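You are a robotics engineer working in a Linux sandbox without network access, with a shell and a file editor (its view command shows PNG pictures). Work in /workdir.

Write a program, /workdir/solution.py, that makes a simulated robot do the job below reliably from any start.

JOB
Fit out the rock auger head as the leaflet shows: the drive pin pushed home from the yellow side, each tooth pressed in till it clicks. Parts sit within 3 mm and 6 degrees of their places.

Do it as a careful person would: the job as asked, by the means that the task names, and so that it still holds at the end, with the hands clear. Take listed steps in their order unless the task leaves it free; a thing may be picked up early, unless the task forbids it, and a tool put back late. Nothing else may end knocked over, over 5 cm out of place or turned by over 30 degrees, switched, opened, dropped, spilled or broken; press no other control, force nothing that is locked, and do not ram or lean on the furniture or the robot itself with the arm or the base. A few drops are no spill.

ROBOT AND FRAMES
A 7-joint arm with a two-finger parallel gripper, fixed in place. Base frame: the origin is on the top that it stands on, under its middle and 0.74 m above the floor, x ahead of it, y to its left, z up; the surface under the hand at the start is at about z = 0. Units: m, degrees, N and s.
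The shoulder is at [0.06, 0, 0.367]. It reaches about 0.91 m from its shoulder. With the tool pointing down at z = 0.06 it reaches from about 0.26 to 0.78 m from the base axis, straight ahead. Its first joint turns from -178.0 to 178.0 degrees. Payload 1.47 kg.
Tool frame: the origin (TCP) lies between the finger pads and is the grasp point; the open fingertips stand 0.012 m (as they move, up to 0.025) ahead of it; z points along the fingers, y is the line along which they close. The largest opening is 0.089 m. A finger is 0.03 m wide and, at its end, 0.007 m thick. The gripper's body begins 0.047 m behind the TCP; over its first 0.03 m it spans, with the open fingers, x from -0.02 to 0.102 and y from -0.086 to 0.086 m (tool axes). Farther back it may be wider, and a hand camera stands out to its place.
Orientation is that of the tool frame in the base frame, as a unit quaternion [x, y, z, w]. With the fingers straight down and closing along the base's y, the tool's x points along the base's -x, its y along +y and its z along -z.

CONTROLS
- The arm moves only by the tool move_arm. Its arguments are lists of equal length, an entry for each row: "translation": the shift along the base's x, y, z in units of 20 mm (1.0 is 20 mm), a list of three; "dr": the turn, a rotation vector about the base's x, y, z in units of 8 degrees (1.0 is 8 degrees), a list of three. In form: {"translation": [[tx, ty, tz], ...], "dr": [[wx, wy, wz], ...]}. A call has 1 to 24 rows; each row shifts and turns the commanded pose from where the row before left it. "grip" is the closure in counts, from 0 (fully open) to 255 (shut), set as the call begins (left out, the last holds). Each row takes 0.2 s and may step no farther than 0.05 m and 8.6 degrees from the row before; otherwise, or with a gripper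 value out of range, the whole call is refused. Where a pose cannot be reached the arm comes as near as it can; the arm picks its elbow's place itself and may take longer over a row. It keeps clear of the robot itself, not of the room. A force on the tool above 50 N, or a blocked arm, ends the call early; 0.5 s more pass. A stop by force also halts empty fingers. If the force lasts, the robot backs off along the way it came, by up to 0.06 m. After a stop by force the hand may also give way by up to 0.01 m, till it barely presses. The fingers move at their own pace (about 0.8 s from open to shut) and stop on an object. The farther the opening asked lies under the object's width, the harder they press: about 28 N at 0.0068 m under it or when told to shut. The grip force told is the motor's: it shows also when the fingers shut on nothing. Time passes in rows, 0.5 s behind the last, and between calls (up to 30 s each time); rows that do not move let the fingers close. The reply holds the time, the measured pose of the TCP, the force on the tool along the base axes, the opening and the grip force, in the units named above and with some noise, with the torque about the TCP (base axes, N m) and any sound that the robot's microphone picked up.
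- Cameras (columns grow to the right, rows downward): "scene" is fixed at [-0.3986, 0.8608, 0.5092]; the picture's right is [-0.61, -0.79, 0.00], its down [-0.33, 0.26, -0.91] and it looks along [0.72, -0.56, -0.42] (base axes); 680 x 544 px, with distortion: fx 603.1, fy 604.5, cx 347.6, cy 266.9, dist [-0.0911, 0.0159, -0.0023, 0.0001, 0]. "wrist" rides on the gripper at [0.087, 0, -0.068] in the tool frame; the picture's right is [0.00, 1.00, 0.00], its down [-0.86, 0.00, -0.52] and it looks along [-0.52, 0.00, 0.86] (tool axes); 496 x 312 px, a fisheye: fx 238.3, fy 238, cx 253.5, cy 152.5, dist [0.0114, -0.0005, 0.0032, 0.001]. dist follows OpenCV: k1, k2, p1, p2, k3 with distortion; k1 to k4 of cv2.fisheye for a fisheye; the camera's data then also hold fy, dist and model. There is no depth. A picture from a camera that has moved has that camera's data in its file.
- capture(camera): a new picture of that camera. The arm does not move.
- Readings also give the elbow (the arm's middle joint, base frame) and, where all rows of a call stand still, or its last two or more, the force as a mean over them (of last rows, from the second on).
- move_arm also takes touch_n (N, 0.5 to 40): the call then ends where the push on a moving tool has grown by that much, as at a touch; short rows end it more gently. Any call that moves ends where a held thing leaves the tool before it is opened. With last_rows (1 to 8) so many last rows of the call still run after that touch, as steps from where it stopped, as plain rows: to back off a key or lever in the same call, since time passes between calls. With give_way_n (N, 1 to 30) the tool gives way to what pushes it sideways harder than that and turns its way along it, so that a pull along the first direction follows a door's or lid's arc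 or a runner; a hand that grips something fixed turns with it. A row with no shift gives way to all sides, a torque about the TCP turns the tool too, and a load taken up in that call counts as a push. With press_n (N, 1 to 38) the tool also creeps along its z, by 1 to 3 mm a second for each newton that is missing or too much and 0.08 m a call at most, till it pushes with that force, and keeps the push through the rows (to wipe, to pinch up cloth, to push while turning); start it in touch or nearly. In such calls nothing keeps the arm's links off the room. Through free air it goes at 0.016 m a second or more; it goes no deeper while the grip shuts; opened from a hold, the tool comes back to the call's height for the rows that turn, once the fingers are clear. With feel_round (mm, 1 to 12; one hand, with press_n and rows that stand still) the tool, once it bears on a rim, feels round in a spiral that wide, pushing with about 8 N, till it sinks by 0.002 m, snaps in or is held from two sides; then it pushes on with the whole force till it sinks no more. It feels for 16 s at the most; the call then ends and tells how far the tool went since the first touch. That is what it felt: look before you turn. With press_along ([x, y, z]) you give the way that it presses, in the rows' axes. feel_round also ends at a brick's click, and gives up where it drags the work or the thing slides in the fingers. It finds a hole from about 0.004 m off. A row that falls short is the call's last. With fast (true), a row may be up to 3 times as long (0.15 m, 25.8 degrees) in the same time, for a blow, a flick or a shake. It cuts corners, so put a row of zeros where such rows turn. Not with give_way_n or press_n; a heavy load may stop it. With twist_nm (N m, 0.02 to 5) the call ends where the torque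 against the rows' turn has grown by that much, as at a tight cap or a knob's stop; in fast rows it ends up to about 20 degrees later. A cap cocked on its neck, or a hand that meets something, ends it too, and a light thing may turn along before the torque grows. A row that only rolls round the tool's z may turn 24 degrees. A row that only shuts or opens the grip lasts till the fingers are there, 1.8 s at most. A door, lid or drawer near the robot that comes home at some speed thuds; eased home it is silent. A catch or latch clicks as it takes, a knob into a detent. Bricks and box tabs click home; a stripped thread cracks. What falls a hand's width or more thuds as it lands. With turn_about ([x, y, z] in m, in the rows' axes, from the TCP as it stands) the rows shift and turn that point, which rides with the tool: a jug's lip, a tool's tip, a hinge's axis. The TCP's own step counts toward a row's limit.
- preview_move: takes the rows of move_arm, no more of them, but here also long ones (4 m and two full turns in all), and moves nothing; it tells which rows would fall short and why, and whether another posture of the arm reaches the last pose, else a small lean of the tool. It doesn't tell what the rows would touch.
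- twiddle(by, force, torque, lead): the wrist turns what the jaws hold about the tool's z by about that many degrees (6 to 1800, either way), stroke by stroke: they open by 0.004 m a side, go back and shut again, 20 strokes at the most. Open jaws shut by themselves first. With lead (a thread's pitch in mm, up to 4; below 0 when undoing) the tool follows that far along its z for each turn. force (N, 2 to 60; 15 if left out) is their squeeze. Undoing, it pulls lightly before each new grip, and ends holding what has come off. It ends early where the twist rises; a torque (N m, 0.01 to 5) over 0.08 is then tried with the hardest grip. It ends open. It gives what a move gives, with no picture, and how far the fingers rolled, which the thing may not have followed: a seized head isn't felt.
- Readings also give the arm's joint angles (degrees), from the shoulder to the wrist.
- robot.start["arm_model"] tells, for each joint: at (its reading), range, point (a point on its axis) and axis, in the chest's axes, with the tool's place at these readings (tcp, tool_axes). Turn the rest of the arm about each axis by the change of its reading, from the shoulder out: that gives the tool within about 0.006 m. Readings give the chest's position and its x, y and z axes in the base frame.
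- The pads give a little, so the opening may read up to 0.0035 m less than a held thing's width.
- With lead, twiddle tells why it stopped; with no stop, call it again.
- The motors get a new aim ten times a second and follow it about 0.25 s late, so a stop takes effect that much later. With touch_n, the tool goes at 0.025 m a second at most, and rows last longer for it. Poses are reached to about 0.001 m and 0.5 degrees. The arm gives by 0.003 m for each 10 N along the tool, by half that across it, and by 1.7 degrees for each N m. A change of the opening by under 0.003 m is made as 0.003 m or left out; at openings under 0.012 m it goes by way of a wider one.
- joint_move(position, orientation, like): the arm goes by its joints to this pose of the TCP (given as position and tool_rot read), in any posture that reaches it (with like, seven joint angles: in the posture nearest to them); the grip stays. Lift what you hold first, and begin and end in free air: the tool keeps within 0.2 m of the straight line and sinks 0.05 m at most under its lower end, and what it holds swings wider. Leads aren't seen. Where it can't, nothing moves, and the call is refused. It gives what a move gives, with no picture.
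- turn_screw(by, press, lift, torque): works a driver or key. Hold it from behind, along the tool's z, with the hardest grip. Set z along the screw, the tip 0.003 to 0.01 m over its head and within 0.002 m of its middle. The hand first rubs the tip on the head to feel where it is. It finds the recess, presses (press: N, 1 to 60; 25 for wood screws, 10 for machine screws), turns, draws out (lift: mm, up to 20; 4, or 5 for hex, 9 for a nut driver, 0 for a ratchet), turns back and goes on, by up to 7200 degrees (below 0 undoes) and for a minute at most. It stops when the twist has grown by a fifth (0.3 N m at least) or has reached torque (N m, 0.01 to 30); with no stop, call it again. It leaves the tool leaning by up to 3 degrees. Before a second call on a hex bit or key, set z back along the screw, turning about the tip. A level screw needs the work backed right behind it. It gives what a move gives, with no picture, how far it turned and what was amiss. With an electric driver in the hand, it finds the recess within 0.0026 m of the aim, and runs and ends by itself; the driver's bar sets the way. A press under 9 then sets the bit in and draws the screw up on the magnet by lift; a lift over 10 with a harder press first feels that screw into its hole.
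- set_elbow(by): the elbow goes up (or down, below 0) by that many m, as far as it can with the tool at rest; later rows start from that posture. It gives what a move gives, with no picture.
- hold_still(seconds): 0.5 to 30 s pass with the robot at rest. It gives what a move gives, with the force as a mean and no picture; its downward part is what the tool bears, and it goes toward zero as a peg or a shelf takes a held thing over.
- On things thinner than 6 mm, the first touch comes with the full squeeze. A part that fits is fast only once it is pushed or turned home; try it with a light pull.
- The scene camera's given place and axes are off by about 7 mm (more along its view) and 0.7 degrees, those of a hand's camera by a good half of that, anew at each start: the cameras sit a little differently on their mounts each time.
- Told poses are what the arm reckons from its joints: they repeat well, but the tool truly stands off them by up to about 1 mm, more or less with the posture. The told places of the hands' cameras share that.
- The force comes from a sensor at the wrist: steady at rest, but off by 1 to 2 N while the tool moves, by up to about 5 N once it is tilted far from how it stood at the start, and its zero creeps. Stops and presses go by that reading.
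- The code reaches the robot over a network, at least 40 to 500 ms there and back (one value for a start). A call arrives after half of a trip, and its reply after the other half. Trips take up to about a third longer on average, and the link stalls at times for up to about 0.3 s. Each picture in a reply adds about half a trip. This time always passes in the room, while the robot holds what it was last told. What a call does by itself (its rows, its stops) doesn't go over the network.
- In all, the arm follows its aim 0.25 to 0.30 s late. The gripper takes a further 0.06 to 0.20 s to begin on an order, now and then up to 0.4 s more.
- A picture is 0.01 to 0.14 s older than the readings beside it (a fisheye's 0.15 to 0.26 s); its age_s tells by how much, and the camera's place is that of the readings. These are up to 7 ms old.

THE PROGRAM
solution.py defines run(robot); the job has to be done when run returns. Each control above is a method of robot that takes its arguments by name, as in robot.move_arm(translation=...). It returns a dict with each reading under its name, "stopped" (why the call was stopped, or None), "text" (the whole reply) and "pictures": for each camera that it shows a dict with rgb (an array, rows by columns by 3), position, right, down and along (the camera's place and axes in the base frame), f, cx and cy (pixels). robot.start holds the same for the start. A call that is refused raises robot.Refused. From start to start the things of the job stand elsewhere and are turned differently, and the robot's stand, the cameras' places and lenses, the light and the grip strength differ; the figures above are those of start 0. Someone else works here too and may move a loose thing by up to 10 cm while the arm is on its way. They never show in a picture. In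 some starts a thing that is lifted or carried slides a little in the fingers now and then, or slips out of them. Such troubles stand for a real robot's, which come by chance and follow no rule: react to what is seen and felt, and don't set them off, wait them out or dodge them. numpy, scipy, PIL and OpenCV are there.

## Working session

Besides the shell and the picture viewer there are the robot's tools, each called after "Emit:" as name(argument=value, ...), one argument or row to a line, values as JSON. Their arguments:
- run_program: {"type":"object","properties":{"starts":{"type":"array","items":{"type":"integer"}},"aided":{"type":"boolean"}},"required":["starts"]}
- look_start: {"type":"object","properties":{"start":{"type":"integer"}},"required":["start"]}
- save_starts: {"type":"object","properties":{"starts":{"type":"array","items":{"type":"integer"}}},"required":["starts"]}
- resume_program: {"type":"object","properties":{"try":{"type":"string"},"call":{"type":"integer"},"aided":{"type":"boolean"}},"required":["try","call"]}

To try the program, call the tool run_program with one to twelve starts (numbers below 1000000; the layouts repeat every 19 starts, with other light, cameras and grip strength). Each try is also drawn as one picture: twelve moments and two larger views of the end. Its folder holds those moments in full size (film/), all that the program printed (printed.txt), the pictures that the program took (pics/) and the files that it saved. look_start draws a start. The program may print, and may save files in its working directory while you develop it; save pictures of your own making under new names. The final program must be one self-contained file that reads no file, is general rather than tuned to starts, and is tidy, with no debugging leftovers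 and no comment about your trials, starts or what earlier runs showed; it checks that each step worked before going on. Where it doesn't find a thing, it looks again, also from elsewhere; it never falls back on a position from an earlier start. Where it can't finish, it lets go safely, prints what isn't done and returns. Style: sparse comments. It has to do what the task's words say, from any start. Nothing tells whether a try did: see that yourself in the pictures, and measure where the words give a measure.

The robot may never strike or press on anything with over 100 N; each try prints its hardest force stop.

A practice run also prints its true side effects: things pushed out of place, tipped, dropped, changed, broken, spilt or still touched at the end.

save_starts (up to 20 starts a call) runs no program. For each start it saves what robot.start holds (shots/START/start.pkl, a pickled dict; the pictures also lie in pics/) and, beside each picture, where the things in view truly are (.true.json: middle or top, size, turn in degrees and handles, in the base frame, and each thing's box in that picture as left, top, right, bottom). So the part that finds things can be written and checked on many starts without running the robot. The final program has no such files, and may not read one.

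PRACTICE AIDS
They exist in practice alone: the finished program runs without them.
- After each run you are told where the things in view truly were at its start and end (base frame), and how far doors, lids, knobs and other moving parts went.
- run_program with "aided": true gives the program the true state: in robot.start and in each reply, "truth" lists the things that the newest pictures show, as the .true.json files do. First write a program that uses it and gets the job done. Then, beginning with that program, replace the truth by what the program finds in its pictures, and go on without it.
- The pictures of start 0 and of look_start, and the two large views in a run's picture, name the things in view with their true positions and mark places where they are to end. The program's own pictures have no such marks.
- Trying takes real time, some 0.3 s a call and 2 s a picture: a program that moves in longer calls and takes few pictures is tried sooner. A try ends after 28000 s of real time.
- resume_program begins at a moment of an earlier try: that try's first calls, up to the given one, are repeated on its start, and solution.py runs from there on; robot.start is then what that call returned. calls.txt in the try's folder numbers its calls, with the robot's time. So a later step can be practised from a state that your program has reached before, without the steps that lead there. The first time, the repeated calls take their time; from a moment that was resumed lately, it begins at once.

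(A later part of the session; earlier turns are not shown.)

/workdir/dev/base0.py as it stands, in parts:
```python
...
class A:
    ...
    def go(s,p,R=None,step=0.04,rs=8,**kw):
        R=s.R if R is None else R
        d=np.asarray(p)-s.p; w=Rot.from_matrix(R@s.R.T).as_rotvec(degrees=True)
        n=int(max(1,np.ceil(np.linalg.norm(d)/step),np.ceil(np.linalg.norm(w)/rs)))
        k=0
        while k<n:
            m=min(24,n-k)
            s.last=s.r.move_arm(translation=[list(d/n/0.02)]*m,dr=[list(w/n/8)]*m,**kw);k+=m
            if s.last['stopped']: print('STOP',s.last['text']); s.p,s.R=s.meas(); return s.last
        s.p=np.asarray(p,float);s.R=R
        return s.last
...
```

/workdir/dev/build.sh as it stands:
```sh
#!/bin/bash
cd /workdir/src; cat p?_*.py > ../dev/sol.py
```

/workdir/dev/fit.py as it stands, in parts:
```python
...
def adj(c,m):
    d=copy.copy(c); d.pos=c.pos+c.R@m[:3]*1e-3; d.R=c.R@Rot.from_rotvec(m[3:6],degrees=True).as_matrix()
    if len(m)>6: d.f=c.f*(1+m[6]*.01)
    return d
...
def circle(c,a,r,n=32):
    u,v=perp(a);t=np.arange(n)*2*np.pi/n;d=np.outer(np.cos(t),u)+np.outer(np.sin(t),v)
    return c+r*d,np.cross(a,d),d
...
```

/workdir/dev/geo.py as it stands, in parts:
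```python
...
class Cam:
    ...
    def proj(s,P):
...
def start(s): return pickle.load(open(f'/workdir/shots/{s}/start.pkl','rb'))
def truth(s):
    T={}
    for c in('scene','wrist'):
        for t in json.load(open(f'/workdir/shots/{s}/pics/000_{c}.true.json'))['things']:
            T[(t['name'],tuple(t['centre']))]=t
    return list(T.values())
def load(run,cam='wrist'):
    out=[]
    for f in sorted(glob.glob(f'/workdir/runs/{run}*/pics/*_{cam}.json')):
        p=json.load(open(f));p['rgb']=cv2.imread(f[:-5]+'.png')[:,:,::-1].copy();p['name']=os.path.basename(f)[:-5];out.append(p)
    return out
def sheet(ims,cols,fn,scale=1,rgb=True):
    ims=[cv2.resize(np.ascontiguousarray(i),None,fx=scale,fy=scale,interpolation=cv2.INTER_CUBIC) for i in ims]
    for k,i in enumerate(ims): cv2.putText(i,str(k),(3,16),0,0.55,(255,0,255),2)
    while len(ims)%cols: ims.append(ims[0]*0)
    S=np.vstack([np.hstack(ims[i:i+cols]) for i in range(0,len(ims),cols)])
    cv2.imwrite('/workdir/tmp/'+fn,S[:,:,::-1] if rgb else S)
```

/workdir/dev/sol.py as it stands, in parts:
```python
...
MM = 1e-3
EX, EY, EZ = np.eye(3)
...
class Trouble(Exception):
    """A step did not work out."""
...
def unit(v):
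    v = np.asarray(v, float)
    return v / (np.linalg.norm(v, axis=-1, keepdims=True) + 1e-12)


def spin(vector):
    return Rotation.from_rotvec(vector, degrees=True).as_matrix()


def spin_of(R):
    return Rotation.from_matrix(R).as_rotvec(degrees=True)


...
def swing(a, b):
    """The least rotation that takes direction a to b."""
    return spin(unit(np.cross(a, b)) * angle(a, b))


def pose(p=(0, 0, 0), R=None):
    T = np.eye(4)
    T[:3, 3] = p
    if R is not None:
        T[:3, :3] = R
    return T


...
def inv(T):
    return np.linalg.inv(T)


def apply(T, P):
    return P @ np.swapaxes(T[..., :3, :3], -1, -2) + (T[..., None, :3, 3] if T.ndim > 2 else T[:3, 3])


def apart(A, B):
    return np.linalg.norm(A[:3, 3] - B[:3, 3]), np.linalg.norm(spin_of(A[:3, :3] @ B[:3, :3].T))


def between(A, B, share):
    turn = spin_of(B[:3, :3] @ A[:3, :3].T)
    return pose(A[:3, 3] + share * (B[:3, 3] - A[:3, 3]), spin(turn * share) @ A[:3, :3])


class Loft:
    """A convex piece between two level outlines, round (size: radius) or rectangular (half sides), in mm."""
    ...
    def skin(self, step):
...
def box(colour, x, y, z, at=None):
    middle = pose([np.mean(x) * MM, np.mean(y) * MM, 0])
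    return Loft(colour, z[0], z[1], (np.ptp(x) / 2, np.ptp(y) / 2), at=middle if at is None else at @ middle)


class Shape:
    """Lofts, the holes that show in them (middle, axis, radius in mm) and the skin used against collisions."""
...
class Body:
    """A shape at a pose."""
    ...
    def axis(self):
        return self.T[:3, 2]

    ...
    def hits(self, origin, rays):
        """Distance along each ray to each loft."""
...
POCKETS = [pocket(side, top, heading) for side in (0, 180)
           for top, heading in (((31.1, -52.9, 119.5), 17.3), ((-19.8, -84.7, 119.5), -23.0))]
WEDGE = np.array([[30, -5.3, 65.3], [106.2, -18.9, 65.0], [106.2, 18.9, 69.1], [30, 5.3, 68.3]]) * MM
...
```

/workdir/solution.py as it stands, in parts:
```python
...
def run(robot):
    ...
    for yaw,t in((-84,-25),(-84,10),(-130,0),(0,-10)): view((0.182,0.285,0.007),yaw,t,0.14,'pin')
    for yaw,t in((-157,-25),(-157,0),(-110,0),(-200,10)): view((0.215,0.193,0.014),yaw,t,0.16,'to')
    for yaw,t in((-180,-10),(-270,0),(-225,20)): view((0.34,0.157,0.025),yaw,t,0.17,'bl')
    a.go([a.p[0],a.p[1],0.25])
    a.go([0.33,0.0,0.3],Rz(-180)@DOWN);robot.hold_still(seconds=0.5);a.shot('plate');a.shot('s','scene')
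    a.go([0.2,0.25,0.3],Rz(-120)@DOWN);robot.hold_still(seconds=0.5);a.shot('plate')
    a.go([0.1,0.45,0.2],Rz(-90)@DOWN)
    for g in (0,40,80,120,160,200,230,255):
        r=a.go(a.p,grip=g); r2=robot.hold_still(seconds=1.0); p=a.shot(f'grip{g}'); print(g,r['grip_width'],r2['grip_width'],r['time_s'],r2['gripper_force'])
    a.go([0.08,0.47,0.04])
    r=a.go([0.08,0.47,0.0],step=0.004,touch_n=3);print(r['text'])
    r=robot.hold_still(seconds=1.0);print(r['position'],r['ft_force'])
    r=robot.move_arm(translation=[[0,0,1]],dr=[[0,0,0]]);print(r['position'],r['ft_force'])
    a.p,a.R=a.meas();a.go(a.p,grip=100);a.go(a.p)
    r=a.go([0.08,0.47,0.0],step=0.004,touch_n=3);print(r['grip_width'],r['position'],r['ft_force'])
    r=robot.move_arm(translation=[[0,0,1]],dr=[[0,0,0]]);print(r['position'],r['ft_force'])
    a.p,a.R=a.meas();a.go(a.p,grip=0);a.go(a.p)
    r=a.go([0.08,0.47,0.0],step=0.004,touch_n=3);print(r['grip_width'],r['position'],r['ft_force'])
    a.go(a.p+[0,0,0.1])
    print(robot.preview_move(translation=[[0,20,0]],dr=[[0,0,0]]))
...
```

View /workdir/tmp/a.png

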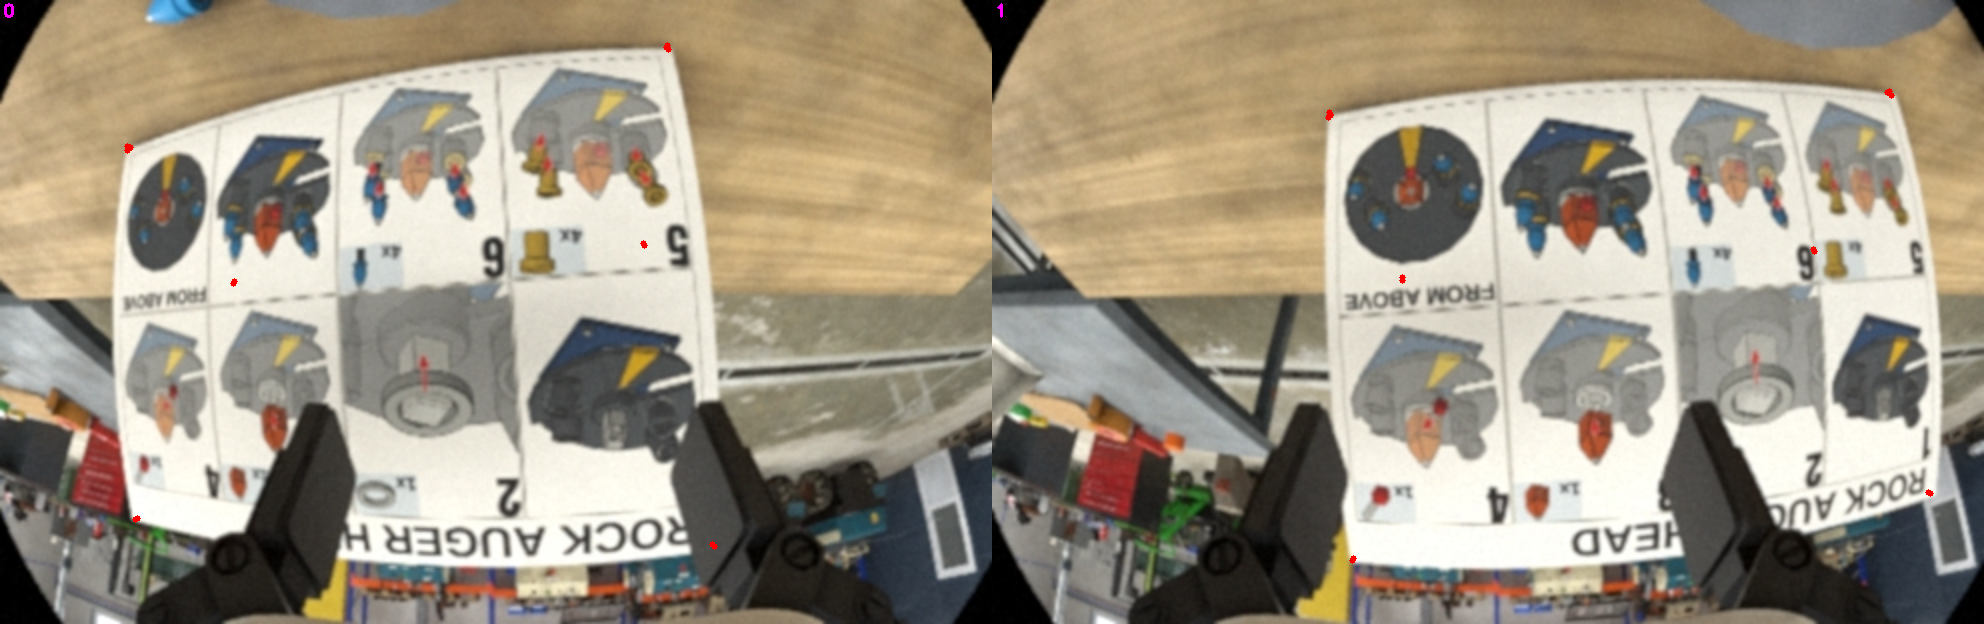

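```bash
cd /workdir/dev; python3 -c "
from fit import *
P=load('004');m=np.load('x_head2.npy')[:6]
p=dict(P[29]);print(p['position'],p['right'],p['down'],p['along'])
ims=[]
for i in (25,29,32):
    p=dict(P[i]);p.update(position=[0.087,0,-0.068],right=[0,1,0],down=[-0.856,0,-0.517],along=[-0.517,0,0.856])
    c=adj(Cam(p),m)
    s=(np.arange(600)-300)*0.0002
    X=np.array([0.015,0.03,-0.02])+s[None,:,None]*np.array([0,1,0])+s[:,None,None]*np.array([0,0,1])
    uv=c.proj(X).astype(np.float32);im=cv2.remap(c.rgb,uv[...,0],uv[...,1],cv2.INTER_CUBIC);im=(255*(im/255.)**.45).astype(np.uint8)
    for k in range(0,600,50):
        for j in range(0,600,50): cv2.circle(im,(k,j),1,(255,0,0),-1)
    cv2.circle(im,(150,400),4,(0,255,0),-1)
    ims.append(im)
sheet(ims,3,'a.png')
d=start(0);R=Rot.from_quat(d['tool_rot']).as_matrix();c=Cam(d['pictures']['wrist']);print(R.T@(c.pos-d['position']),R.T@c.R)
"
```

```text
[0.1019, 0.5405, 0.4205] [1.0, -0.0032, 0.0013] [-0.0035, -0.8574, 0.5148] [-0.0006, -0.5148, -0.8574]
[ 0.0875      0.0004356  -0.06779926] [[-9.72616969e-05 -8.55918238e-01 -5.17111168e-01]
 [ 9.99999735e-01 -4.56686254e-04  5.67816827e-04]
 [-7.22162341e-04 -5.17110975e-01  8.55918055e-01]]
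```

View /workdir/tmp/a.png

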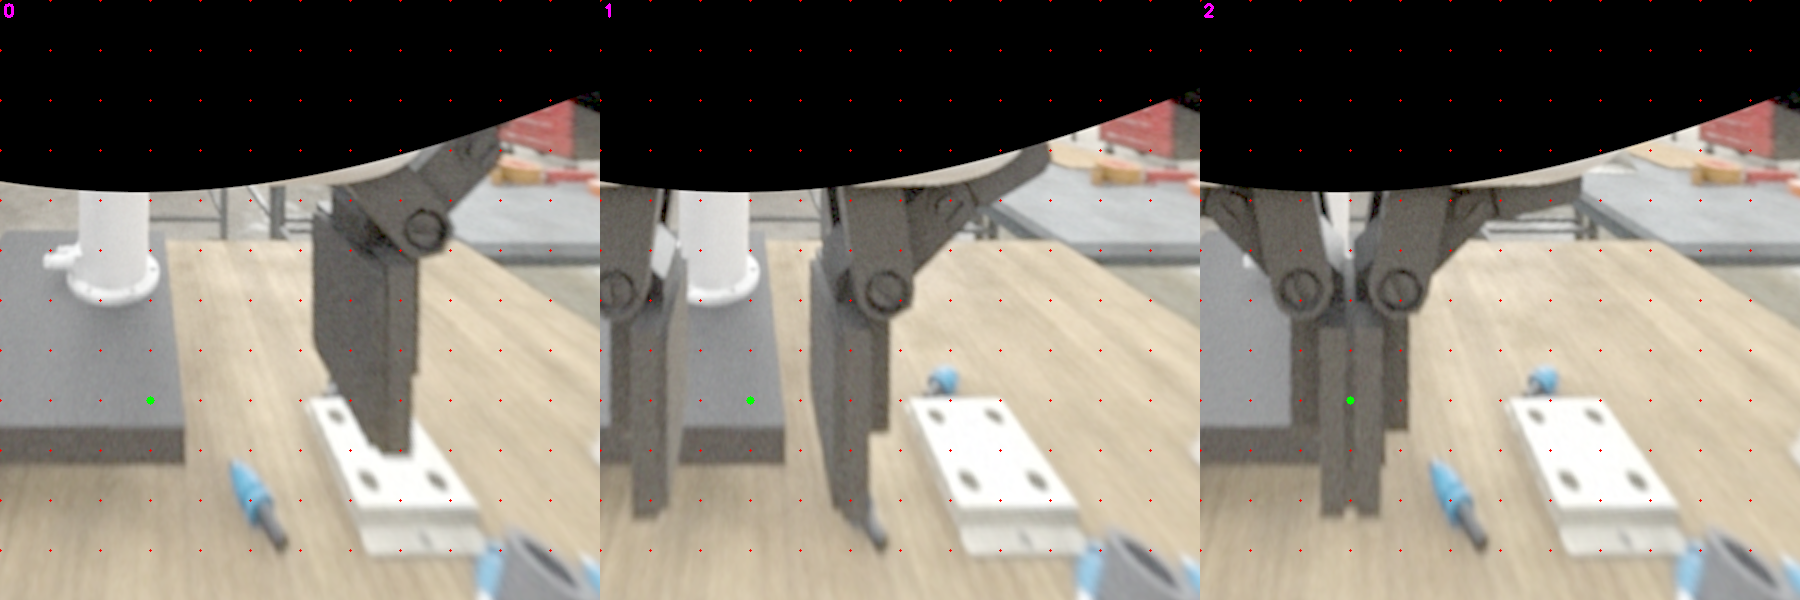

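```bash
cd /workdir/src && cat > p3_arm.py <<'E'
# ---------------------------------------------------------------- the arm

FULL_OPENING = 0.0888
FIXED = [Body('stand', np.eye(4)), Body('column', np.eye(4))]


def crank(opening):
    return np.arccos((35.47 - (FULL_OPENING - opening) / MM / 2) / 55)


def tip_reach(opening):
    """How far the fingertips stand ahead of the TCP."""
    return (55 * np.sin(crank(opening)) - 29.6) * MM


def bar(a, b, half):
    along = unit(np.subtract(b, a))
    return Loft('black', 0, np.linalg.norm(np.subtract(b, a)), half, at=pose(np.array(a) * MM, swing(EZ, along)))


class Hand:
    """The gripper at one opening: its shape, and skin points with the margin that each needs."""
    made = {}

    @classmethod
    def at(cls, opening):
        key = round(opening / MM)
        if key not in cls.made:
            cls.made[key] = cls(key * MM)
        return cls.made[key]

    def __init__(self, opening):
        w, e, a = opening / MM / 2, tip_reach(opening) / MM, crank(opening) - np.radians(31.5)
        knee = (35 + 49 * np.cos(a), -91 + 49 * np.sin(a))
        fingers, links = [], []
        for s in (-1, 1):
            fingers += [box('black', (-15, 15), (s * w, s * (w + 7)), (e - 38, e)),
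                        box('black', (-9, 9), (s * (w + 7), s * (w + 13.5)), (e - 40, e - 10))]
            joints = [(0, s * (w + 10), e - 46), (0, s * (w + 26), e - 61), (0, s * knee[0], knee[1]), (0, s * 35, -91)]
            links += [box('black', (-16, 16), (s * (w + 2), s * (w + 17)), (e - 70, e - 38))]
            links += [bar(p, q, (8, 7)) for p, q in zip(joints, joints[1:])]
        body = [Loft('white', -85, -47, (32, 56), (21, 54)), Loft('white', -150, -85, (39, 48), (34, 56)),
                Loft('white', -245, -150, 48), box('black', (-58, -30), (-21, 21), (-122, -80)),
                box('black', (74, 108), (-17, 17), (-102, -65)), bar((35, 0, -126), (90, 0, -85), (6, 8))]
        self.shape = Shape(fingers + links)
        groups = [(fingers, 4.5, 0), (links, 9, 2), (body, 14, 5)]
        skins = [np.vstack([piece.skin(step * MM) for piece in pieces]) for pieces, step, _ in groups]
        self.points = np.vstack(skins)
        self.margins = np.concatenate([np.full(len(p), group[2] * MM) for p, group in zip(skins, groups)])
        self.corners = np.vstack([piece.corners for piece in fingers + links + body])


def clearance(Ts, points, bodies, margins=0.0, far=0.02, table=True):
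    """For each pose, the least room between the points and the bodies."""
    P = apply(Ts, points)
    flat = P.reshape(-1, 3)
    room = np.minimum(flat[:, 2], far) if table else np.full(len(flat), far)
    low, high = flat.min(0), flat.max(0)
    for body in bodies:
        if np.linalg.norm(np.clip(body.middle, low, high) - body.middle) < body.shape.radius + far:
            room = np.minimum(room, body.distance(flat, far))
    return (room.reshape(P.shape[:2]) - margins).min(1)


def hand_room(Ts, opening, bodies, far=0.02, table=True):
    hand = Hand.at(opening)
    return clearance(Ts, hand.points, bodies, hand.margins, far, table)


class Kinematics:
    def __init__(self, start):
        model, chest = start['arm_model'], np.array(start['chest position'])
        self.at, self.limits = np.array(model['at']), np.array(model['range'])
        self.points, self.axes = np.array(model['point']) + chest, unit(model['axis'])
        self.tool = pose(model['tcp'] + chest, Rotation.from_matrix(np.array(model['tool_axes']).T).as_matrix())
        self.cross = [np.cross(np.eye(3), a) for a in self.axes]

    def chain(self, Q):
        """Tool poses, joint points and joint axes for rows of joint angles."""
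        turn = np.radians(Q - self.at)
        R, t = np.tile(np.eye(3), (len(Q), 1, 1)), np.zeros((len(Q), 3))
        points, axes = np.zeros((2, len(Q), 7, 3))
        for j, K in enumerate(self.cross):
            points[:, j], axes[:, j] = R @ self.points[j] + t, R @ self.axes[j]
            R = R @ (np.eye(3) + np.sin(turn[:, j, None, None]) * K + (1 - np.cos(turn[:, j, None, None])) * (K @ K))
            t = points[:, j] - R @ self.points[j]
        T = np.tile(np.eye(4), (len(Q), 1, 1))
        T[:, :3, :3], T[:, :3, 3] = R, t
        return T @ self.tool, points, axes

    def seed(self, Ts, elbow):
        wrist = Ts[:, :3, 3] - 0.247 * Ts[:, :3, 2] - self.points[1]
        azimuth = np.degrees(np.arctan2(wrist[:, 1], wrist[:, 0]))
        out = np.clip(np.hypot(wrist[:, 0], wrist[:, 1]), 0.25, 0.7)
        Q = np.zeros((len(Ts), 7)) + [0, 0, elbow, 0, 0, 50, 0]
        Q[:, 1], Q[:, 3] = 150 * (out - 0.36), 140 - 200 * (out - 0.3)
        Q[:, 0] = azimuth - 0.85 * elbow
        local = np.swapaxes(self.chain(Q)[0][:, :3, :3], 1, 2) @ Ts[:, :3, :3]
        Q[:, 6] = np.degrees(np.arctan2(local[:, 1, 0] - local[:, 0, 1], local[:, 0, 0] + local[:, 1, 1]))
        return Q

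    def solve(self, Ts, Q, rounds=20):
        """Joint angles for tool poses, with the third joint kept as it is in Q."""
        Q, free = Q.copy(), [0, 1, 3, 4, 5, 6]
        miss, live = np.zeros(len(Q)), np.arange(len(Q))
        for _ in range(rounds):
            T, points, axes = self.chain(Q[live])
            turn = Rotation.from_matrix(Ts[live, :3, :3] @ np.swapaxes(T[:, :3, :3], 1, 2)).as_rotvec()
            error = np.c_[Ts[live, :3, 3] - T[:, :3, 3], 0.25 * turn]
            miss[live] = np.linalg.norm(error, axis=1)
            J = np.concatenate([np.cross(axes, T[:, None, :3, 3] - points), 0.25 * axes], 2)[:, free]
            step = np.degrees(np.linalg.solve(J @ np.swapaxes(J, 1, 2) + 1e-4 * np.eye(6), J @ error[..., None]))[..., 0]
            Q[np.ix_(live, free)] += step / np.maximum(1, np.abs(step).max(1, keepdims=True) / 20)
            Q[:, 3] = np.maximum(Q[:, 3], 26)
            live = live[miss[live] > 1e-4]
            if not len(live):
                break
        return Q, miss < 5e-4

    def strain(self, Q):
        """0 for an easy posture, more near limits, the stretched arm, the straight wrist or the stand; inf beyond."""
        gap = np.minimum(Q - self.limits[:, 0], self.limits[:, 1] - Q)
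        _, points, axes = self.chain(Q)
        spheres = [(points[:, 3], 0.075), (points[:, 4], 0.06), (points[:, 6], 0.05)]
        spheres += [(points[:, 4] - t * axes[:, 4], 0.05) for t in (0.08, 0.16, 0.24, 0.32)]
        room = np.min([FIXED[0].distance(p, 0.2) - r for p, r in spheres]
                      + [FIXED[1].distance(p, 0.2) - r for p, r in spheres[1:4]], 0)
        slack = np.c_[(gap[:, [0, 1, 2, 4, 5, 6]].min(1) - 8) / 25, (gap[:, 3] - 5) / 12, (Q[:, 3] - 31) / 18,
                      (np.abs(Q[:, 5]) - 6) / 22, (room - 0.005) / 0.04]
        return np.where(slack.min(1) > 0, np.sum((1 - np.minimum(slack, 1)) ** 2, 1) + 0.3 * (Q[:, 5] < 0), np.inf)

    def link_room(self, Q, bodies):
        _, points, axes = self.chain(Q)
        spheres = [(points[:, 4], 0.075), (points[:, 6], 0.06)]
        spheres += [(points[:, 4] - t * axes[:, 4], 0.055) for t in (0.08, 0.16, 0.24)]
        return np.min([np.minimum(b.distance(p, 0.12), p[:, 2]) - r for p, r in spheres for b in bodies or FIXED[:1]], 0)

    def reach(self, chains, bodies=()):
        """Postures along chains of poses (n, k, 4, 4) and the strain of each chain."""
        best, cost = np.zeros(chains.shape[:2] + (7,)), np.full(len(chains), np.inf)
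        for elbow in (0, 35, -35):
            i = np.flatnonzero(cost > 0.4)
            if not len(i):
                break
            Q, path, total = self.seed(chains[i, 0], elbow), [], np.full(len(i), 0.2 * (elbow != 0))
            worst = np.zeros(len(i))
            for k in range(chains.shape[1]):
                last, ok, live = Q, np.zeros(len(i), bool), np.isfinite(total + worst)
                Q = Q.copy()
                if live.any():
                    Q[live], ok[live] = self.solve(chains[i[live], k], Q[live], 12 if k else 24)
                if k:
                    total += np.maximum(np.abs(Q - last).max(1) - 35, 0) / 25
                if ok.any():
                    worst[ok] = np.maximum(worst[ok], self.strain(Q[ok]))
                    ok[ok] = self.link_room(Q[ok], bodies) > 0
                total[~ok] = np.inf
                path.append(Q)
            better = total + worst < cost[i]
            best[i[better]], cost[i[better]] = np.stack(path, 1)[better], (total + worst)[better]
        return best, cost


class Arm:
    """Moves of the tool. Every move starts from the measured pose."""

    def __init__(self, robot):
        self.robot, self.kin = robot, Kinematics(robot.start)
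        self.sounds = []
        self.note(robot.start)

    def note(self, reply):
        self.reply = reply
        self.T = pose(reply['position'], Rotation.from_quat(reply['tool_rot']).as_matrix())
        self.q, self.opening = np.array(reply['joint angles']), reply['grip_width']
        self.force = np.array(reply['ft_force'])
        return reply

    def rows(self, poses):
        poses = [self.T] + list(poses)
        return {'translation': [((b[:3, 3] - a[:3, 3]) / 0.02).tolist() for a, b in zip(poses, poses[1:])],
                'dr': [(spin_of(b[:3, :3] @ a[:3, :3].T) / 8).tolist() for a, b in zip(poses, poses[1:])]}

    def allows(self, poses):
        try:
            return 'fall short' not in self.robot.preview_move(**self.rows(poses))['text']
        except self.robot.Refused:
            return False

    def follow(self, poses, step=0.04, **options):
        """Runs through the poses, easing in and out."""
        poses = [self.T] + list(poses)
        spans = [max(d / step, a / 7.5, 1e-6) for d, a in map(apart, poses, poses[1:])]
        marks = np.r_[0, np.cumsum(spans)]
        pace = np.r_[0.5, np.ones(int(marks[-1])), 0.6, 0.25]
        dense = []
        for s in np.cumsum(pace) / pace.sum() * marks[-1]:
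            k = min(np.searchsorted(marks, s, 'right') - 1, len(spans) - 1)
            dense.append(between(poses[k], poses[k + 1], (s - marks[k]) / spans[k]))
        dense.append(dense[-1])
        while dense:
            chunk, dense = dense[:22], dense[22:]
            reply = self.note(self.robot.move_arm(**self.rows(chunk + chunk[-1:]), **options))
            shift, turn = apart(self.T, chunk[-1])
            if reply['stopped'] or shift > 0.008 or turn > 4:
                return False
            if dense and max(np.divide(apart(self.T, dense[0]), (0.049, 8.4))) > 1:
                dense.insert(0, between(self.T, dense[0], 0.5))
        return True

    def go(self, T, step=0.03, exact=False):
        if not self.follow([T], step):
            raise Trouble('a move was cut short: %s' % (self.reply['stopped'] or 'out of reach'))
        shift, turn = apart(self.T, T)
        if exact and (shift > 0.00025 or turn > 0.25):
            self.note(self.robot.move_arm(**self.rows([T, T])))

    def grip(self, opening):
        counts = int(np.clip(round(255 * (1 - opening / FULL_OPENING)), 0, 255))
        self.note(self.robot.move_arm(**self.rows([self.T] * 2), grip=counts))

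    def rest(self, seconds=0.5):
        self.note(self.robot.hold_still(seconds=seconds))

    def route(self, goal, bodies, load):
        """A path in joint space on which hand, load and arm stay clear."""
        def raised(q, height):
            T = self.kin.chain(q[None])[0]
            flat = T[0, :2, 3] - self.kin.points[1, :2]
            T[0, :2, 3] += unit(flat) * (np.clip(np.linalg.norm(flat), 0.32, 0.6) - np.linalg.norm(flat))
            T[0, 2, 3] = max(T[0, 2, 3], height)
            return self.kin.solve(T, q[None])[0][0]

        def room(Q):
            Ts = self.kin.chain(Q)[0]
            free = np.minimum(hand_room(Ts, self.opening, bodies + FIXED, 0.04), self.kin.link_room(Q, bodies) + 0.02)
            return free if load is None else np.minimum(free, clearance(Ts, load, bodies + FIXED, far=0.04))

        ends = room(np.array([self.q, goal]))
        ways = [[]]
        for height in (0.16, 0.24, 0.32, 0.4):
            a, b = raised(self.q, height), raised(goal, height)
            ways += [[raised((self.q + goal) / 2, height)], [a, b]]
        best = (-0.012, None)
        for way in ways:
            stops = [self.q] + way + [goal]
            Q = np.vstack([np.linspace(a, b, int(max(np.abs(b - a) / [2, 2, 2, 2.5, 5, 4, 8])) + 2)[1:]
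                           for a, b in zip(stops, stops[1:])])
            P = self.kin.chain(Q)[0][:, :3, 3]
            want = np.min([np.full(len(P), 0.025)] + [end - 0.001 + 0.2 * np.linalg.norm(P - p, axis=1)
                                                      for end, p in zip(ends, (self.T[:3, 3], P[-1]))], 0)
            free = room(Q)
            lack = (free - want).min() if free.min() > min(ends.min() - 0.001, 0.004) else -1
            if lack >= 0:
                return Q
            if lack > best[0]:
                best = (lack, Q)
        if best[1] is None:
            raise Trouble('no clear way')
        return best[1]

    def set_posture(self, q, T):
        try:
            self.note(self.robot.joint_move(position=T[:3, 3].tolist(), like=q.tolist(),
                                            orientation=Rotation.from_matrix(T[:3, :3]).as_quat().tolist()))
        except self.robot.Refused:
            return False
        return not self.reply['stopped']

    def travel(self, q, T, bodies, load=None):
        """Goes round everything to the pose T, in the posture q."""
        poses = list(self.kin.chain(self.route(q, bodies, load))[0][:-1]) + [T]
        if self.allows(poses[::-(len(poses) // 20 + 1)][::-1]) and self.follow(poses):
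            if np.abs(self.q - q).max() > 25:
                self.set_posture(q, T)
            return
        raise Trouble('the arm cannot go that way')


E
cat > p4_vision.py <<'E'
# ---------------------------------------------------------------- pictures

WOOD = np.array([175.0, 145.0, 100.0])
# For each colour, the mix of red, green and blue that falls at its edge and is blind to shade on wood.
CONTRAST = {'blue': (-0.45, 0, 0.78), 'red': (0.65, -0.78, 0), 'orange': (0.65, -0.78, 0), 'brass': (0.25, 0.3, -0.87),
            'yellow': (0.3, 0.3, -0.7), 'steel': (-0.35, -0.18, 0.87), 'white': (-0.2, 0.1, 0.87),
            'dark': (-0.75, -0.45, 0.1), 'hole': (-0.58, -0.58, -0.58)}


class Shot:
    """A picture with its camera, and for the hand's camera the tool's pose and opening."""

    def __init__(self, picture, tool=None, opening=None):
        R = Rotation.from_matrix(np.array([picture['right'], picture['down'], picture['along']]).T).as_matrix()
        self.told = self.T = pose(picture['position'], R)
        self.focal = np.array([picture['f'], picture.get('fy', picture['f'])])
        self.centre = np.array([picture['cx'], picture['cy']])
        self.k, self.fisheye = np.array(picture.get('dist', [0] * 5), float), picture.get('model') == 'fisheye'
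        self.tool, self.opening = tool, opening
        self.raw = cv2.GaussianBlur(np.asarray(picture['rgb'], np.float32), (0, 0), 0.6)
        self.size = np.array(self.raw.shape[1::-1])
        self.balance(np.ones(3))

    def balance(self, gain):
        self.rgb, self.maps = self.raw * gain.astype(np.float32), {}

    def wood(self):
        """The colour of the commonest warm pixels."""
        r, g, b = self.raw[::3, ::3].reshape(-1, 3).T
        warm = (r > 60) & (r < 250) & (b > 0.35 * r) & (b < 0.8 * r) & (g > 0.66 * r) & (g < r)
        return np.c_[r, g, b][warm]

    def project(self, P, T=None):
        T, k = self.T if T is None else T, self.k
        Q = (P - T[:3, 3]) @ T[:3, :3]
        if self.fisheye:
            r = np.hypot(Q[..., 0], Q[..., 1]) + 1e-12
            t = np.minimum(np.arctan2(r, Q[..., 2]), 1.6)
            return Q[..., :2] * (t * np.polyval([*k[3::-1], 1], t * t) / r)[..., None] * self.focal + self.centre
        x, y = (np.clip(Q[..., i] / np.maximum(Q[..., 2], 1e-3), -1.2, 1.2) for i in (0, 1))
        r2 = x * x + y * y
        g = 1 + r2 * (k[0] + r2 * (k[1] + r2 * k[4]))
        return np.stack([x * g + 2 * k[2] * x * y + k[3] * (r2 + 2 * x * x),
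                         y * g + k[2] * (r2 + 2 * y * y) + 2 * k[3] * x * y], -1) * self.focal + self.centre

    def rays(self, uv):
        m, k = (np.asarray(uv, float) - self.centre) / self.focal, self.k
        d = np.hypot(m[..., 0], m[..., 1]) + 1e-12
        t = d
        for _ in range(5):
            t = d / np.polyval([*k[3::-1], 1] if self.fisheye else [k[1], k[0], 1], t * t)
        t = t if self.fisheye else np.arctan(t)
        return np.concatenate([m * (np.sin(t) / d)[..., None], np.cos(t)[..., None]], -1) @ self.T[:3, :3].T

    def on_level(self, uv, z):
        ray = self.rays(uv)
        return self.T[:3, 3] + ray * ((z - self.T[2, 3]) / np.minimum(ray[..., 2], -0.05))[..., None]

    def inside(self, uv, rim=4):
        ok = np.all((uv > rim) & (uv < self.size - 1 - rim), -1)
        return ok & (np.linalg.norm(uv - self.centre, axis=-1) < 255 - rim) if self.fisheye else ok

    def sample(self, image, uv, how=cv2.INTER_LINEAR):
        uv = uv.astype(np.float32)
        return cv2.remap(image, uv[..., 0], uv[..., 1], how, borderMode=cv2.BORDER_REPLICATE)

    def likeness(self, colour):
        """How much each pixel looks like the colour, 0 to 1."""
        if colour not in self.maps:
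            r, g, b = np.moveaxis(self.rgb + 4, 2, 0)
            light, cold, redness = (r + g + b) / 3, 2 * b / (r + g), r / g

            def up(v, lo, hi):
                return np.clip((v - lo) / (hi - lo), 0, 1)

            self.maps[colour] = {
                'blue': lambda: up(b / r, 1.3, 1.9) * up(g / r, 1.15, 1.45) * up(g, 45, 70),
                'red': lambda: up(redness, 1.6, 2.3) * up(b / g, 0.62, 0.8),
                'orange': lambda: up(redness, 1.4, 1.75) * up(b / g, 0.8, 0.62),
                'brass': lambda: up(cold, 0.56, 0.44) * up(redness, 1.55, 1.38),
                'yellow': lambda: up(cold, 0.55, 0.4) * up(redness, 1.6, 1.4) * up(light, 70, 110),
                'steel': lambda: up(cold, 0.72, 0.88) * up(b / r, 1.6, 1.3) * up(light, 45, 70),
                'grey': lambda: up(cold, 0.75, 0.9) * up(b / r, 1.7, 1.4) * up(light, 190, 160),
                'white': lambda: up(cold, 0.72, 0.84) * up(b, 125, 165),
                'dark': lambda: up(cold, 0.68, 0.82) * up(light, 125, 95) * up(b / r, 1.7, 1.4),
            }[colour]().astype(np.float32)
        return self.maps[colour]

    def blockers(self, bodies):
        return list(bodies) + ([] if self.tool is None else [Body('hand', self.tool, Hand.at(self.opening).shape)])

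    def free_run(self, rays, bodies):
        """How far each ray gets before one of the bodies or the fingers stop it."""
        run = np.full(len(rays), np.inf)
        for body in self.blockers(bodies):
            run = np.minimum(run, body.hits(self.T[:3, 3], rays).min(0))
        return run

    def sees(self, P, bodies, slack=0.003):
        to = P - self.T[:3, 3]
        return self.inside(self.project(P)) & (self.free_run(unit(to), bodies) > np.linalg.norm(to, axis=1) - slack)


def circle(centre, axis, radius, n=28):
    t = np.arange(n) * 2 * np.pi / n
    out = np.c_[np.cos(t), np.sin(t), np.zeros(n)] @ (np.eye(3) if abs(axis[2]) > 0.999 else swing(EZ, axis)).T
    return centre + radius * out, np.cross(axis, out), out


def segment(a, b, out, gap=0.003):
    n = int(np.clip(np.linalg.norm(b - a) / gap, 2, 24))
    share = (np.arange(n)[:, None] + 1) / (n + 1)
    return a + share * (b - a), np.tile(unit(b - a), (n, 1)), np.tile(out, (n, 1))


def contour(piece, eye):
    """Curves on a loft that may bound it as seen from the eye: points, tangents and outward directions."""
    if piece.round:
        curves = [circle(z * EZ, EZ, r, int(12 + 1000 * r)) for z, r in zip(piece.z, piece.size)]
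        eye = apply(inv(piece.at), eye)
        slope = np.diff(piece.size)[0] / np.diff(piece.z)[0]
        lean = (piece.size[0] + slope * (eye[2] - piece.z[0])) / np.hypot(*eye[:2])
        for side in (-1, 1) if abs(lean) < 0.95 else ():
            t = np.arctan2(eye[1], eye[0]) + side * np.arccos(lean)
            out = np.array([np.cos(t), np.sin(t), 0])
            curves.append(segment(*(r * out + z * EZ for z, r in zip(piece.z, piece.size)), out, 0.002))
        R = piece.at[:3, :3].T
        return [(apply(piece.at, P), along @ R, out @ R) for P, along, out in curves]
    low, high = piece.rings
    pairs = [(ring[i - 1], ring[i]) for ring in (low, high) for i in range(4)] + list(zip(low, high))
    return [segment(a, b, unit((a + b) / 2 - piece.middle)) for a, b in pairs]


class Edges:
    """Model edge points of one body in one picture, in the body's frame."""

    def __init__(self, shot, T, curves):
        self.shot = shot
        self.P, along, out = (np.vstack([c[0][i] for c in curves]) for i in range(3))
        self.contrast = np.vstack([np.tile(CONTRAST.get(colour, (0, 0, 0)), (len(c[0]), 1)) for c, colour in curves])
        self.uv = shot.project(apply(T, self.P))
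        tangent = unit(shot.project(apply(T, self.P + 1e-4 * along)) - self.uv)
        self.normal = np.c_[-tangent[:, 1], tangent[:, 0]]
        self.normal *= np.sign(np.sum(self.normal * (shot.project(apply(T, self.P + 1e-4 * out)) - self.uv), 1))[:, None]

    def keep(self, which):
        self.P, self.contrast, self.uv, self.normal = (a[which] for a in (self.P, self.contrast, self.uv, self.normal))

    def measure(self, width):
        """Finds each edge along its normal."""
        s = np.arange(-width - 1, width + 1.01, 0.25)
        line = self.uv[:, None] + self.normal[:, None] * s[:, None]
        side = np.c_[-self.normal[:, 1], self.normal[:, 0]][:, None]
        profile = sum(self.shot.sample(self.shot.rgb, line + k * side, cv2.INTER_CUBIC) for k in (-0.8, 0, 0.8)) / 3
        fall, s = (profile[:, :-6] - profile[:, 6:]) / 1.5, s[3:-3]
        fall = np.where(self.contrast.any(1)[:, None], np.einsum('nsc,nc->ns', fall, self.contrast),
                        np.linalg.norm(fall, axis=2))
        a, b, c = fall[:, :-2], fall[:, 1:-1], fall[:, 2:]
        merit = np.where((b >= a) & (b >= c), b, 0) * np.exp(-0.5 * (s[1:-1] / width) ** 2)
        n, i = np.arange(len(b)), merit.argmax(1)
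        a, b, c = a[n, i], b[n, i], c[n, i]
        offset = s[1:-1][i] + 0.25 * np.clip(0.5 * (a - c) / np.minimum(a - 2 * b + c, -1e-6), -1, 1)
        self.found = self.uv + self.normal * offset[:, None]
        self.weight = np.where(merit[n, i] > 0, np.clip((b - 2.5) / 7, 0, 1), 0)

    def misses(self, T, camera=None):
        return np.sum((self.shot.project(apply(T, self.P), camera) - self.found) * self.normal, 1)


def part_edges(body, shot, others):
    """The outline of a body and the rims of its holes, as far as the picture shows them."""
    eye, lofts = apply(inv(body.T), shot.T[:3, 3]), body.shape.lofts
    curves = [(c, piece.colour) for piece in lofts if piece.colour in CONTRAST for c in contour(piece, eye)]
    holes = [(circle(c, a, r), 'hole') for c, a, r in body.shape.holes if unit(eye - c) @ a > 0.45]
    edges = Edges(shot, body.T, curves + holes)
    names = np.concatenate([np.full(len(c[0]), colour, object) for c, colour in curves + holes])
    palette = np.array([piece.colour for piece in lofts] + [''], object)
    distance = np.linalg.norm(apply(body.T, edges.P) - shot.T[:3, 3], axis=1)
    ok, shown = shot.inside(edges.uv), []
    for offset in (-1, 0.8, 2.5):
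        rays = shot.rays(edges.uv + offset * edges.normal)
        shown.append(palette[np.vstack([body.hits(shot.T[:3, 3], rays), np.full(len(rays), 9.0)]).argmin(0)])
    for offset in (-2, 2):
        ok &= shot.free_run(shot.rays(edges.uv + offset * edges.normal), others) > distance - 0.002
    ok &= body.hits(shot.T[:3, 3], shot.rays(edges.uv)).min(0) > distance - 0.003
    ok &= (names == 'hole') | ((shown[0] == names) & (shown[1] != names) & (shown[2] != names))
    minor = np.isin(names, ['dark', 'steel']) & (shown[2] != '')
    if body.kind == 'collar':
        edges.contrast[names == 'hole'] = np.negative(CONTRAST['steel'])
        ok &= (names != 'hole') | ((edges.P - [0, 0, 0.01]) @ eye > -0.3 * 0.018 * np.hypot(*eye[:2]))
    edges.keep(ok & ~minor)
    return edges


def head_edges(body, shot, others):
    eye, curves = apply(inv(body.T), shot.T[:3, 3]), []
    for T in POCKETS:
        facing = unit(eye - T[:3, 3]) @ T[:3, 2]
        if facing > 0.35:
            curves += [(circle(T[:3, 3], T[:3, 2], 0.01212), 'hole'), (circle(T[:3, 3], T[:3, 2], 0.01883), None)]
        if facing < 0.85:
            curves += [(c, None) for c in contour(Loft('grey', -23, -2, 18.83, at=T), eye)[2:]]
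    curves += [(segment(WEDGE[0], WEDGE[1], -EY), 'yellow'), (segment(WEDGE[2], WEDGE[3], EY), 'yellow'),
               (circle(0.09 * EZ, EZ, 0.0279), None)]
    if eye[0] < 0.1:
        curves.append((segment(WEDGE[1], WEDGE[2], EX), 'yellow'))
    edges = Edges(shot, body.T, curves)
    distance = np.linalg.norm(apply(body.T, edges.P) - shot.T[:3, 3], axis=1)
    ok = shot.inside(edges.uv) & (body.hits(shot.T[:3, 3], shot.rays(edges.uv + 0.5 * edges.normal)).min(0) > distance - 0.009)
    for offset in (-3, 3):
        ok &= shot.free_run(shot.rays(edges.uv + offset * edges.normal), others) > distance - 0.012
    edges.keep(ok)
    return edges


def nudged(T, pivot, axes, x):
    """T shifted by x[:3] mm and turned by x[3:] degrees about the pivot, both in the given axes."""
    R = spin(axes @ x[3:6])
    return pose(pivot - R @ pivot + axes @ x[:3] * MM, R) @ T


def fit(body, shots, others, spread, widths=(5, 3, 2), axes=np.eye(3), mount=None):
    """Fits a body's pose to the edges in the shots; spread is its prior in mm and degrees.

    With mount, a prior for the error of the camera's place, that error is fitted too.
    Returns the pose, the share of edge points that agree, their number and the camera's correction.
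    """
    spread = np.r_[spread, np.zeros(6) if mount is None else mount]
    free, x, pivot = np.flatnonzero(spread), np.zeros(12), body.middle
    cameras, share, count = [shot.T for shot in shots], 0.0, 0
    finder = head_edges if body.kind == 'head' else part_edges

    def state(x):
        return nudged(body.T, pivot, axes, x[:6]), pose(x[6:9] * MM, spin(x[9:]))

    def misses(x):
        T, fix = state(x)
        return np.concatenate([e.misses(T, camera @ fix) for e, camera in sets])

    for width in widths:
        T, fix = state(x)
        for shot, camera in zip(shots, cameras):
            shot.T = camera @ fix
        sets = [(finder(Body(body.kind, T), shot, others), camera) for shot, camera in zip(shots, cameras)]
        sets = [(e, camera) for e, camera in sets if len(e.P) > 3]
        if not sets:
            break
        for e, _ in sets:
            e.measure(width)
        weight, r = np.concatenate([e.weight for e, _ in sets]), misses(x)
        J = np.stack([(misses(x + 1e-2 * np.eye(12)[i]) - r) / 1e-2 for i in free], 1)
        step, prior = np.zeros(len(free)), 1 / spread[free] ** 2
        for scale in np.geomspace(width, max(0.2 * width, 0.5), 8):
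            w = weight / (1 + ((r + J @ step) / scale) ** 2) ** 1.5
            step = -np.linalg.solve(J.T @ (J * w[:, None]) + np.diag(prior), J.T @ (w * r) + prior * x[free])
        x[free] += step
        good = (np.abs(r + J @ step) < 1) & (weight > 0.2)
        share, count = good.mean(), int(good.sum())
    for shot, camera in zip(shots, cameras):
        shot.T = camera
    T, fix = state(x)
    return T, share, count, fix


def level_map(shot, colours, z, low, cells, cell):
    """Likeness maps as seen from above on the level z, centred on zero; unseen cells are zero."""
    X = np.stack(np.meshgrid(*(low[i] + cell * np.arange(cells[i]) for i in (0, 1)), z, indexing='ij'), -1)[:, :, 0]
    uv = shot.project(X)
    return [(shot.sample(shot.likeness(c), uv) - 0.5) * shot.inside(uv) for c in colours]


def match_level(shots, regions, z, centre, reach, headings, cell=0.004):
    """The place and heading at which flat regions (colour, polygons, weight) suit the pictures best."""
    half = int(max(np.abs(p).max() for _, polygons, _ in regions for p in polygons) * 1.42 / cell) + 1
    cells = 2 * (int(reach / cell) + half) + 1
    low = np.array(centre[:2]) - cell * (cells // 2)
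    maps = np.mean([level_map(shot, [r[0] for r in regions], z, low, (cells, cells), cell) for shot in shots], 0)
    best = (-np.inf, None)
    for heading in headings:
        R, score = spin(EZ * heading), 0
        for (_, polygons, weight), seen in zip(regions, maps.astype(np.float32)):
            stamp = np.zeros((2 * half + 1,) * 2, np.float32)
            for polygon in polygons:
                corners = (np.asarray(polygon) @ R[:2, :2].T / cell + half)[:, ::-1]
                cv2.fillPoly(stamp, [np.round(corners * 16).astype(np.int32)], 1, shift=4)
            score = score + cv2.matchTemplate(seen, stamp * (2 * weight / stamp.sum()), cv2.TM_CCORR)
        i = np.unravel_index(score.argmax(), score.shape)
        if score[i] > best[0]:
            best = (score[i], pose([*(low + cell * (np.array(i) + half)), 0], R))
    return best[0] / sum(abs(r[2]) for r in regions), best[1]


def sector(a, b, inner, outer):
    t = np.radians(np.linspace(a, b, 8))
    arc = np.c_[np.cos(t), np.sin(t)]
    return np.vstack([arc * inner, arc[::-1] * outer])


def find_head(shot):
    """Looks for the yellow wedge in the grey flight."""
    beside = [sector(16, 50, 0.04, 0.1), sector(-45, -16, 0.04, 0.1)]
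    regions = [('yellow', [sector(-8, 8, 0.045, 0.102)], 2), ('grey', beside, 1), ('grey', [sector(50, 315, 0.01, 0.09)], 1)]
    score, T = match_level([shot], regions, 0.067, (0.3, 0), 0.72, range(0, 360, 10), 0.005)
    heading = np.degrees(np.arctan2(T[1, 0], T[0, 0]))
    return match_level([shot], regions, 0.067, T[:3, 3], 0.02, heading + np.arange(-9, 10, 1.5), 0.002)


E
cd ../dev; ./build.sh; cat > t_head.py <<'E'
from sol import *
import geo,time,pickle
np.set_printoptions(precision=3,suppress=True,linewidth=160)
print(Hand.at(0.04).points.shape)
out={}
for s in list(range(19))+[19,20,38,39]:
    d=geo.start(s);row=[]
    for c in('wrist','scene'):
        sh=Shot(d['pictures'][c]);w=np.median(sh.wood(),0);sh.balance(WOOD/w)
        t=time.time();sc,T=find_head(sh);row.append((sc,T))
        print(f"{s if c=='wrist' else '':>3} {c} {sc:.2f} {T[:2,3]} {np.degrees(np.arctan2(T[1,0],T[0,0])):.0f} wood {w.round()}",end=' |')
    T=max(row,key=lambda r:r[0])[1];out[s]=T
    print(f' r={np.hypot(T[0,3]-.06,T[1,3]):.2f}')
pickle.dump(out,open('heads.pkl','wb'))
L=np.array([apply(inv(out[s]),np.array(t['centre'])) for s in range(19) for t in geo.truth(s) if t['name']!='leaflet']);print(L.min(0),L.max(0))
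for s in range(19):
    for t in geo.truth(s):
        if t['name']=='leaflet': print(s,apply(inv(out[s]),np.array(t['centre'])),(t['yaw']-90-np.degrees(np.arctan2(out[s][1,0],out[s][0,0]))+180)%360-180)
E
time python3 t_head.py
```

```text
(2010, 3)
  0 wrist 0.98 [0.364 0.402] 180 wood [176. 151. 109.] |    scene 0.98 [0.37  0.398] 180 wood [177. 152. 111.] | r=0.50
  1 wrist 0.98 [ 0.4   -0.357] 90 wood [122. 104.  77.] |    scene 0.85 [ 0.422 -0.36 ] 84 wood [146. 130.  97.] | r=0.49
  2 wrist 0.86 [0.408 0.353] -96 wood [143. 120.  89.] |    scene 0.68 [0.419 0.347] -87 wood [145. 121.  87.] | r=0.50
  3 wrist 0.26 [0.555 0.074] 131 wood [152. 128.  92.] |    scene 0.96 [0.567 0.075] 138 wood [148. 125.  92.] | r=0.51
  4 wrist 0.99 [0.313 0.35 ] 180 wood [157. 131.  91.] |    scene 0.89 [0.33  0.322] 173 wood [153. 131.  91.] | r=0.43
  5 wrist 0.91 [0.397 0.24 ] 90 wood [131. 110.  80.] |    scene 0.97 [0.395 0.215] 90 wood [140. 121.  90.] | r=0.40
  6 wrist 0.97 [0.467 0.026] 137 wood [130. 105.  72.] |    scene 0.89 [0.486 0.082] 132 wood [151. 125.  89.] | r=0.41
  7 wrist 0.92 [ 0.401 -0.305] 85 wood [136. 117.  86.] |    scene 0.44 [ 0.387 -0.311] 83 wood [142. 129.  99.] | r=0.46
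  8 wrist 0.90 [0.541 0.087] 132 wood [145. 120.  84.] |    scene 0.96 [0.547 0.12 ] 140 wood [143. 120.  85.] | r=0.50
  9 wrist 0.96 [0.355 0.348] 180 wood [198. 163. 116.] |    scene 0.96 [0.373 0.335] 180 wood [149. 132.  96.] | r=0.46
 10 wrist 0.89 [ 0.386 -0.179] -130 wood [182. 158. 113.] |    scene 0.71 [ 0.376 -0.153] -127 wood [165. 140.  99.] | r=0.37
 11 wrist 0.98 [ 0.497 -0.146] -90 wood [203. 165. 124.] |    scene 0.99 [ 0.488 -0.146] -90 wood [161. 145. 109.] | r=0.45
 12 wrist 0.91 [ 0.456 -0.107] 44 wood [139. 115.  82.] |    scene 0.91 [ 0.451 -0.119] 50 wood [166. 139. 101.] | r=0.41
 13 wrist 0.87 [0.236 0.537] -43 wood [154. 138. 104.] |    scene 0.86 [0.235 0.517] -43 wood [141. 125.  92.] | r=0.57
 14 wrist 0.33 [0.313 0.481] -139 wood [131. 108.  77.] |    scene 0.97 [0.349 0.407] 176 wood [167. 137.  97.] | r=0.50
 15 wrist 0.26 [0.053 0.102] 113 wood [146. 125.  88.] |    scene 0.92 [0.535 0.155] 130 wood [170. 151. 113.] | r=0.50
 16 wrist 0.86 [0.45  0.193] 90 wood [134. 117.  91.] |    scene 0.89 [0.437 0.21 ] 93 wood [139. 117.  85.] | r=0.43
 17 wrist 0.83 [0.445 0.312] -90 wood [152. 129.  92.] |    scene 0.50 [0.401 0.311] -77 wood [154. 129.  91.] | r=0.50
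 18 wrist 0.98 [0.31  0.495] 180 wood [137. 118.  85.] |    scene 0.97 [0.323 0.517] 180 wood [157. 133.  95.] | r=0.55
 19 wrist 0.98 [0.357 0.402] 180 wood [130. 108.  79.] |    scene 0.99 [0.378 0.381] 176 wood [150. 130.  99.] | r=0.50
 20 wrist 0.93 [ 0.398 -0.357] 90 wood [130. 107.  76.] |    scene 0.76 [ 0.41  -0.369] 96 wood [164. 134.  99.] | r=0.49
 38 wrist 0.93 [0.357 0.397] -179 wood [172. 141. 102.] |    scene 0.74 [0.352 0.426] 176 wood [158. 129.  92.] | r=0.50
 39 wrist 0.97 [ 0.403 -0.358] 90 wood [153. 127.  91.] |    scene 0.66 [ 0.422 -0.374] 83 wood [165. 140. 103.] | r=0.50
[-0.23  -0.384  0.005] [0.319 0.407 0.043]
0 [-0.266  0.039  0.133] 7.0
1 [-0.292  0.047  0.133] -4.0
2 [-0.29  -0.026  0.133] 10.0
11 [-0.299  0.003  0.133] 1.0
14 [-0.254 -0.02   0.133] 4.5
16 [-0.287  0.016  0.133] -14.0
18 [-0.29  -0.066  0.133] 2.0
real	0m8.190s
user	0m8.185s
sys	0m0.150s
```

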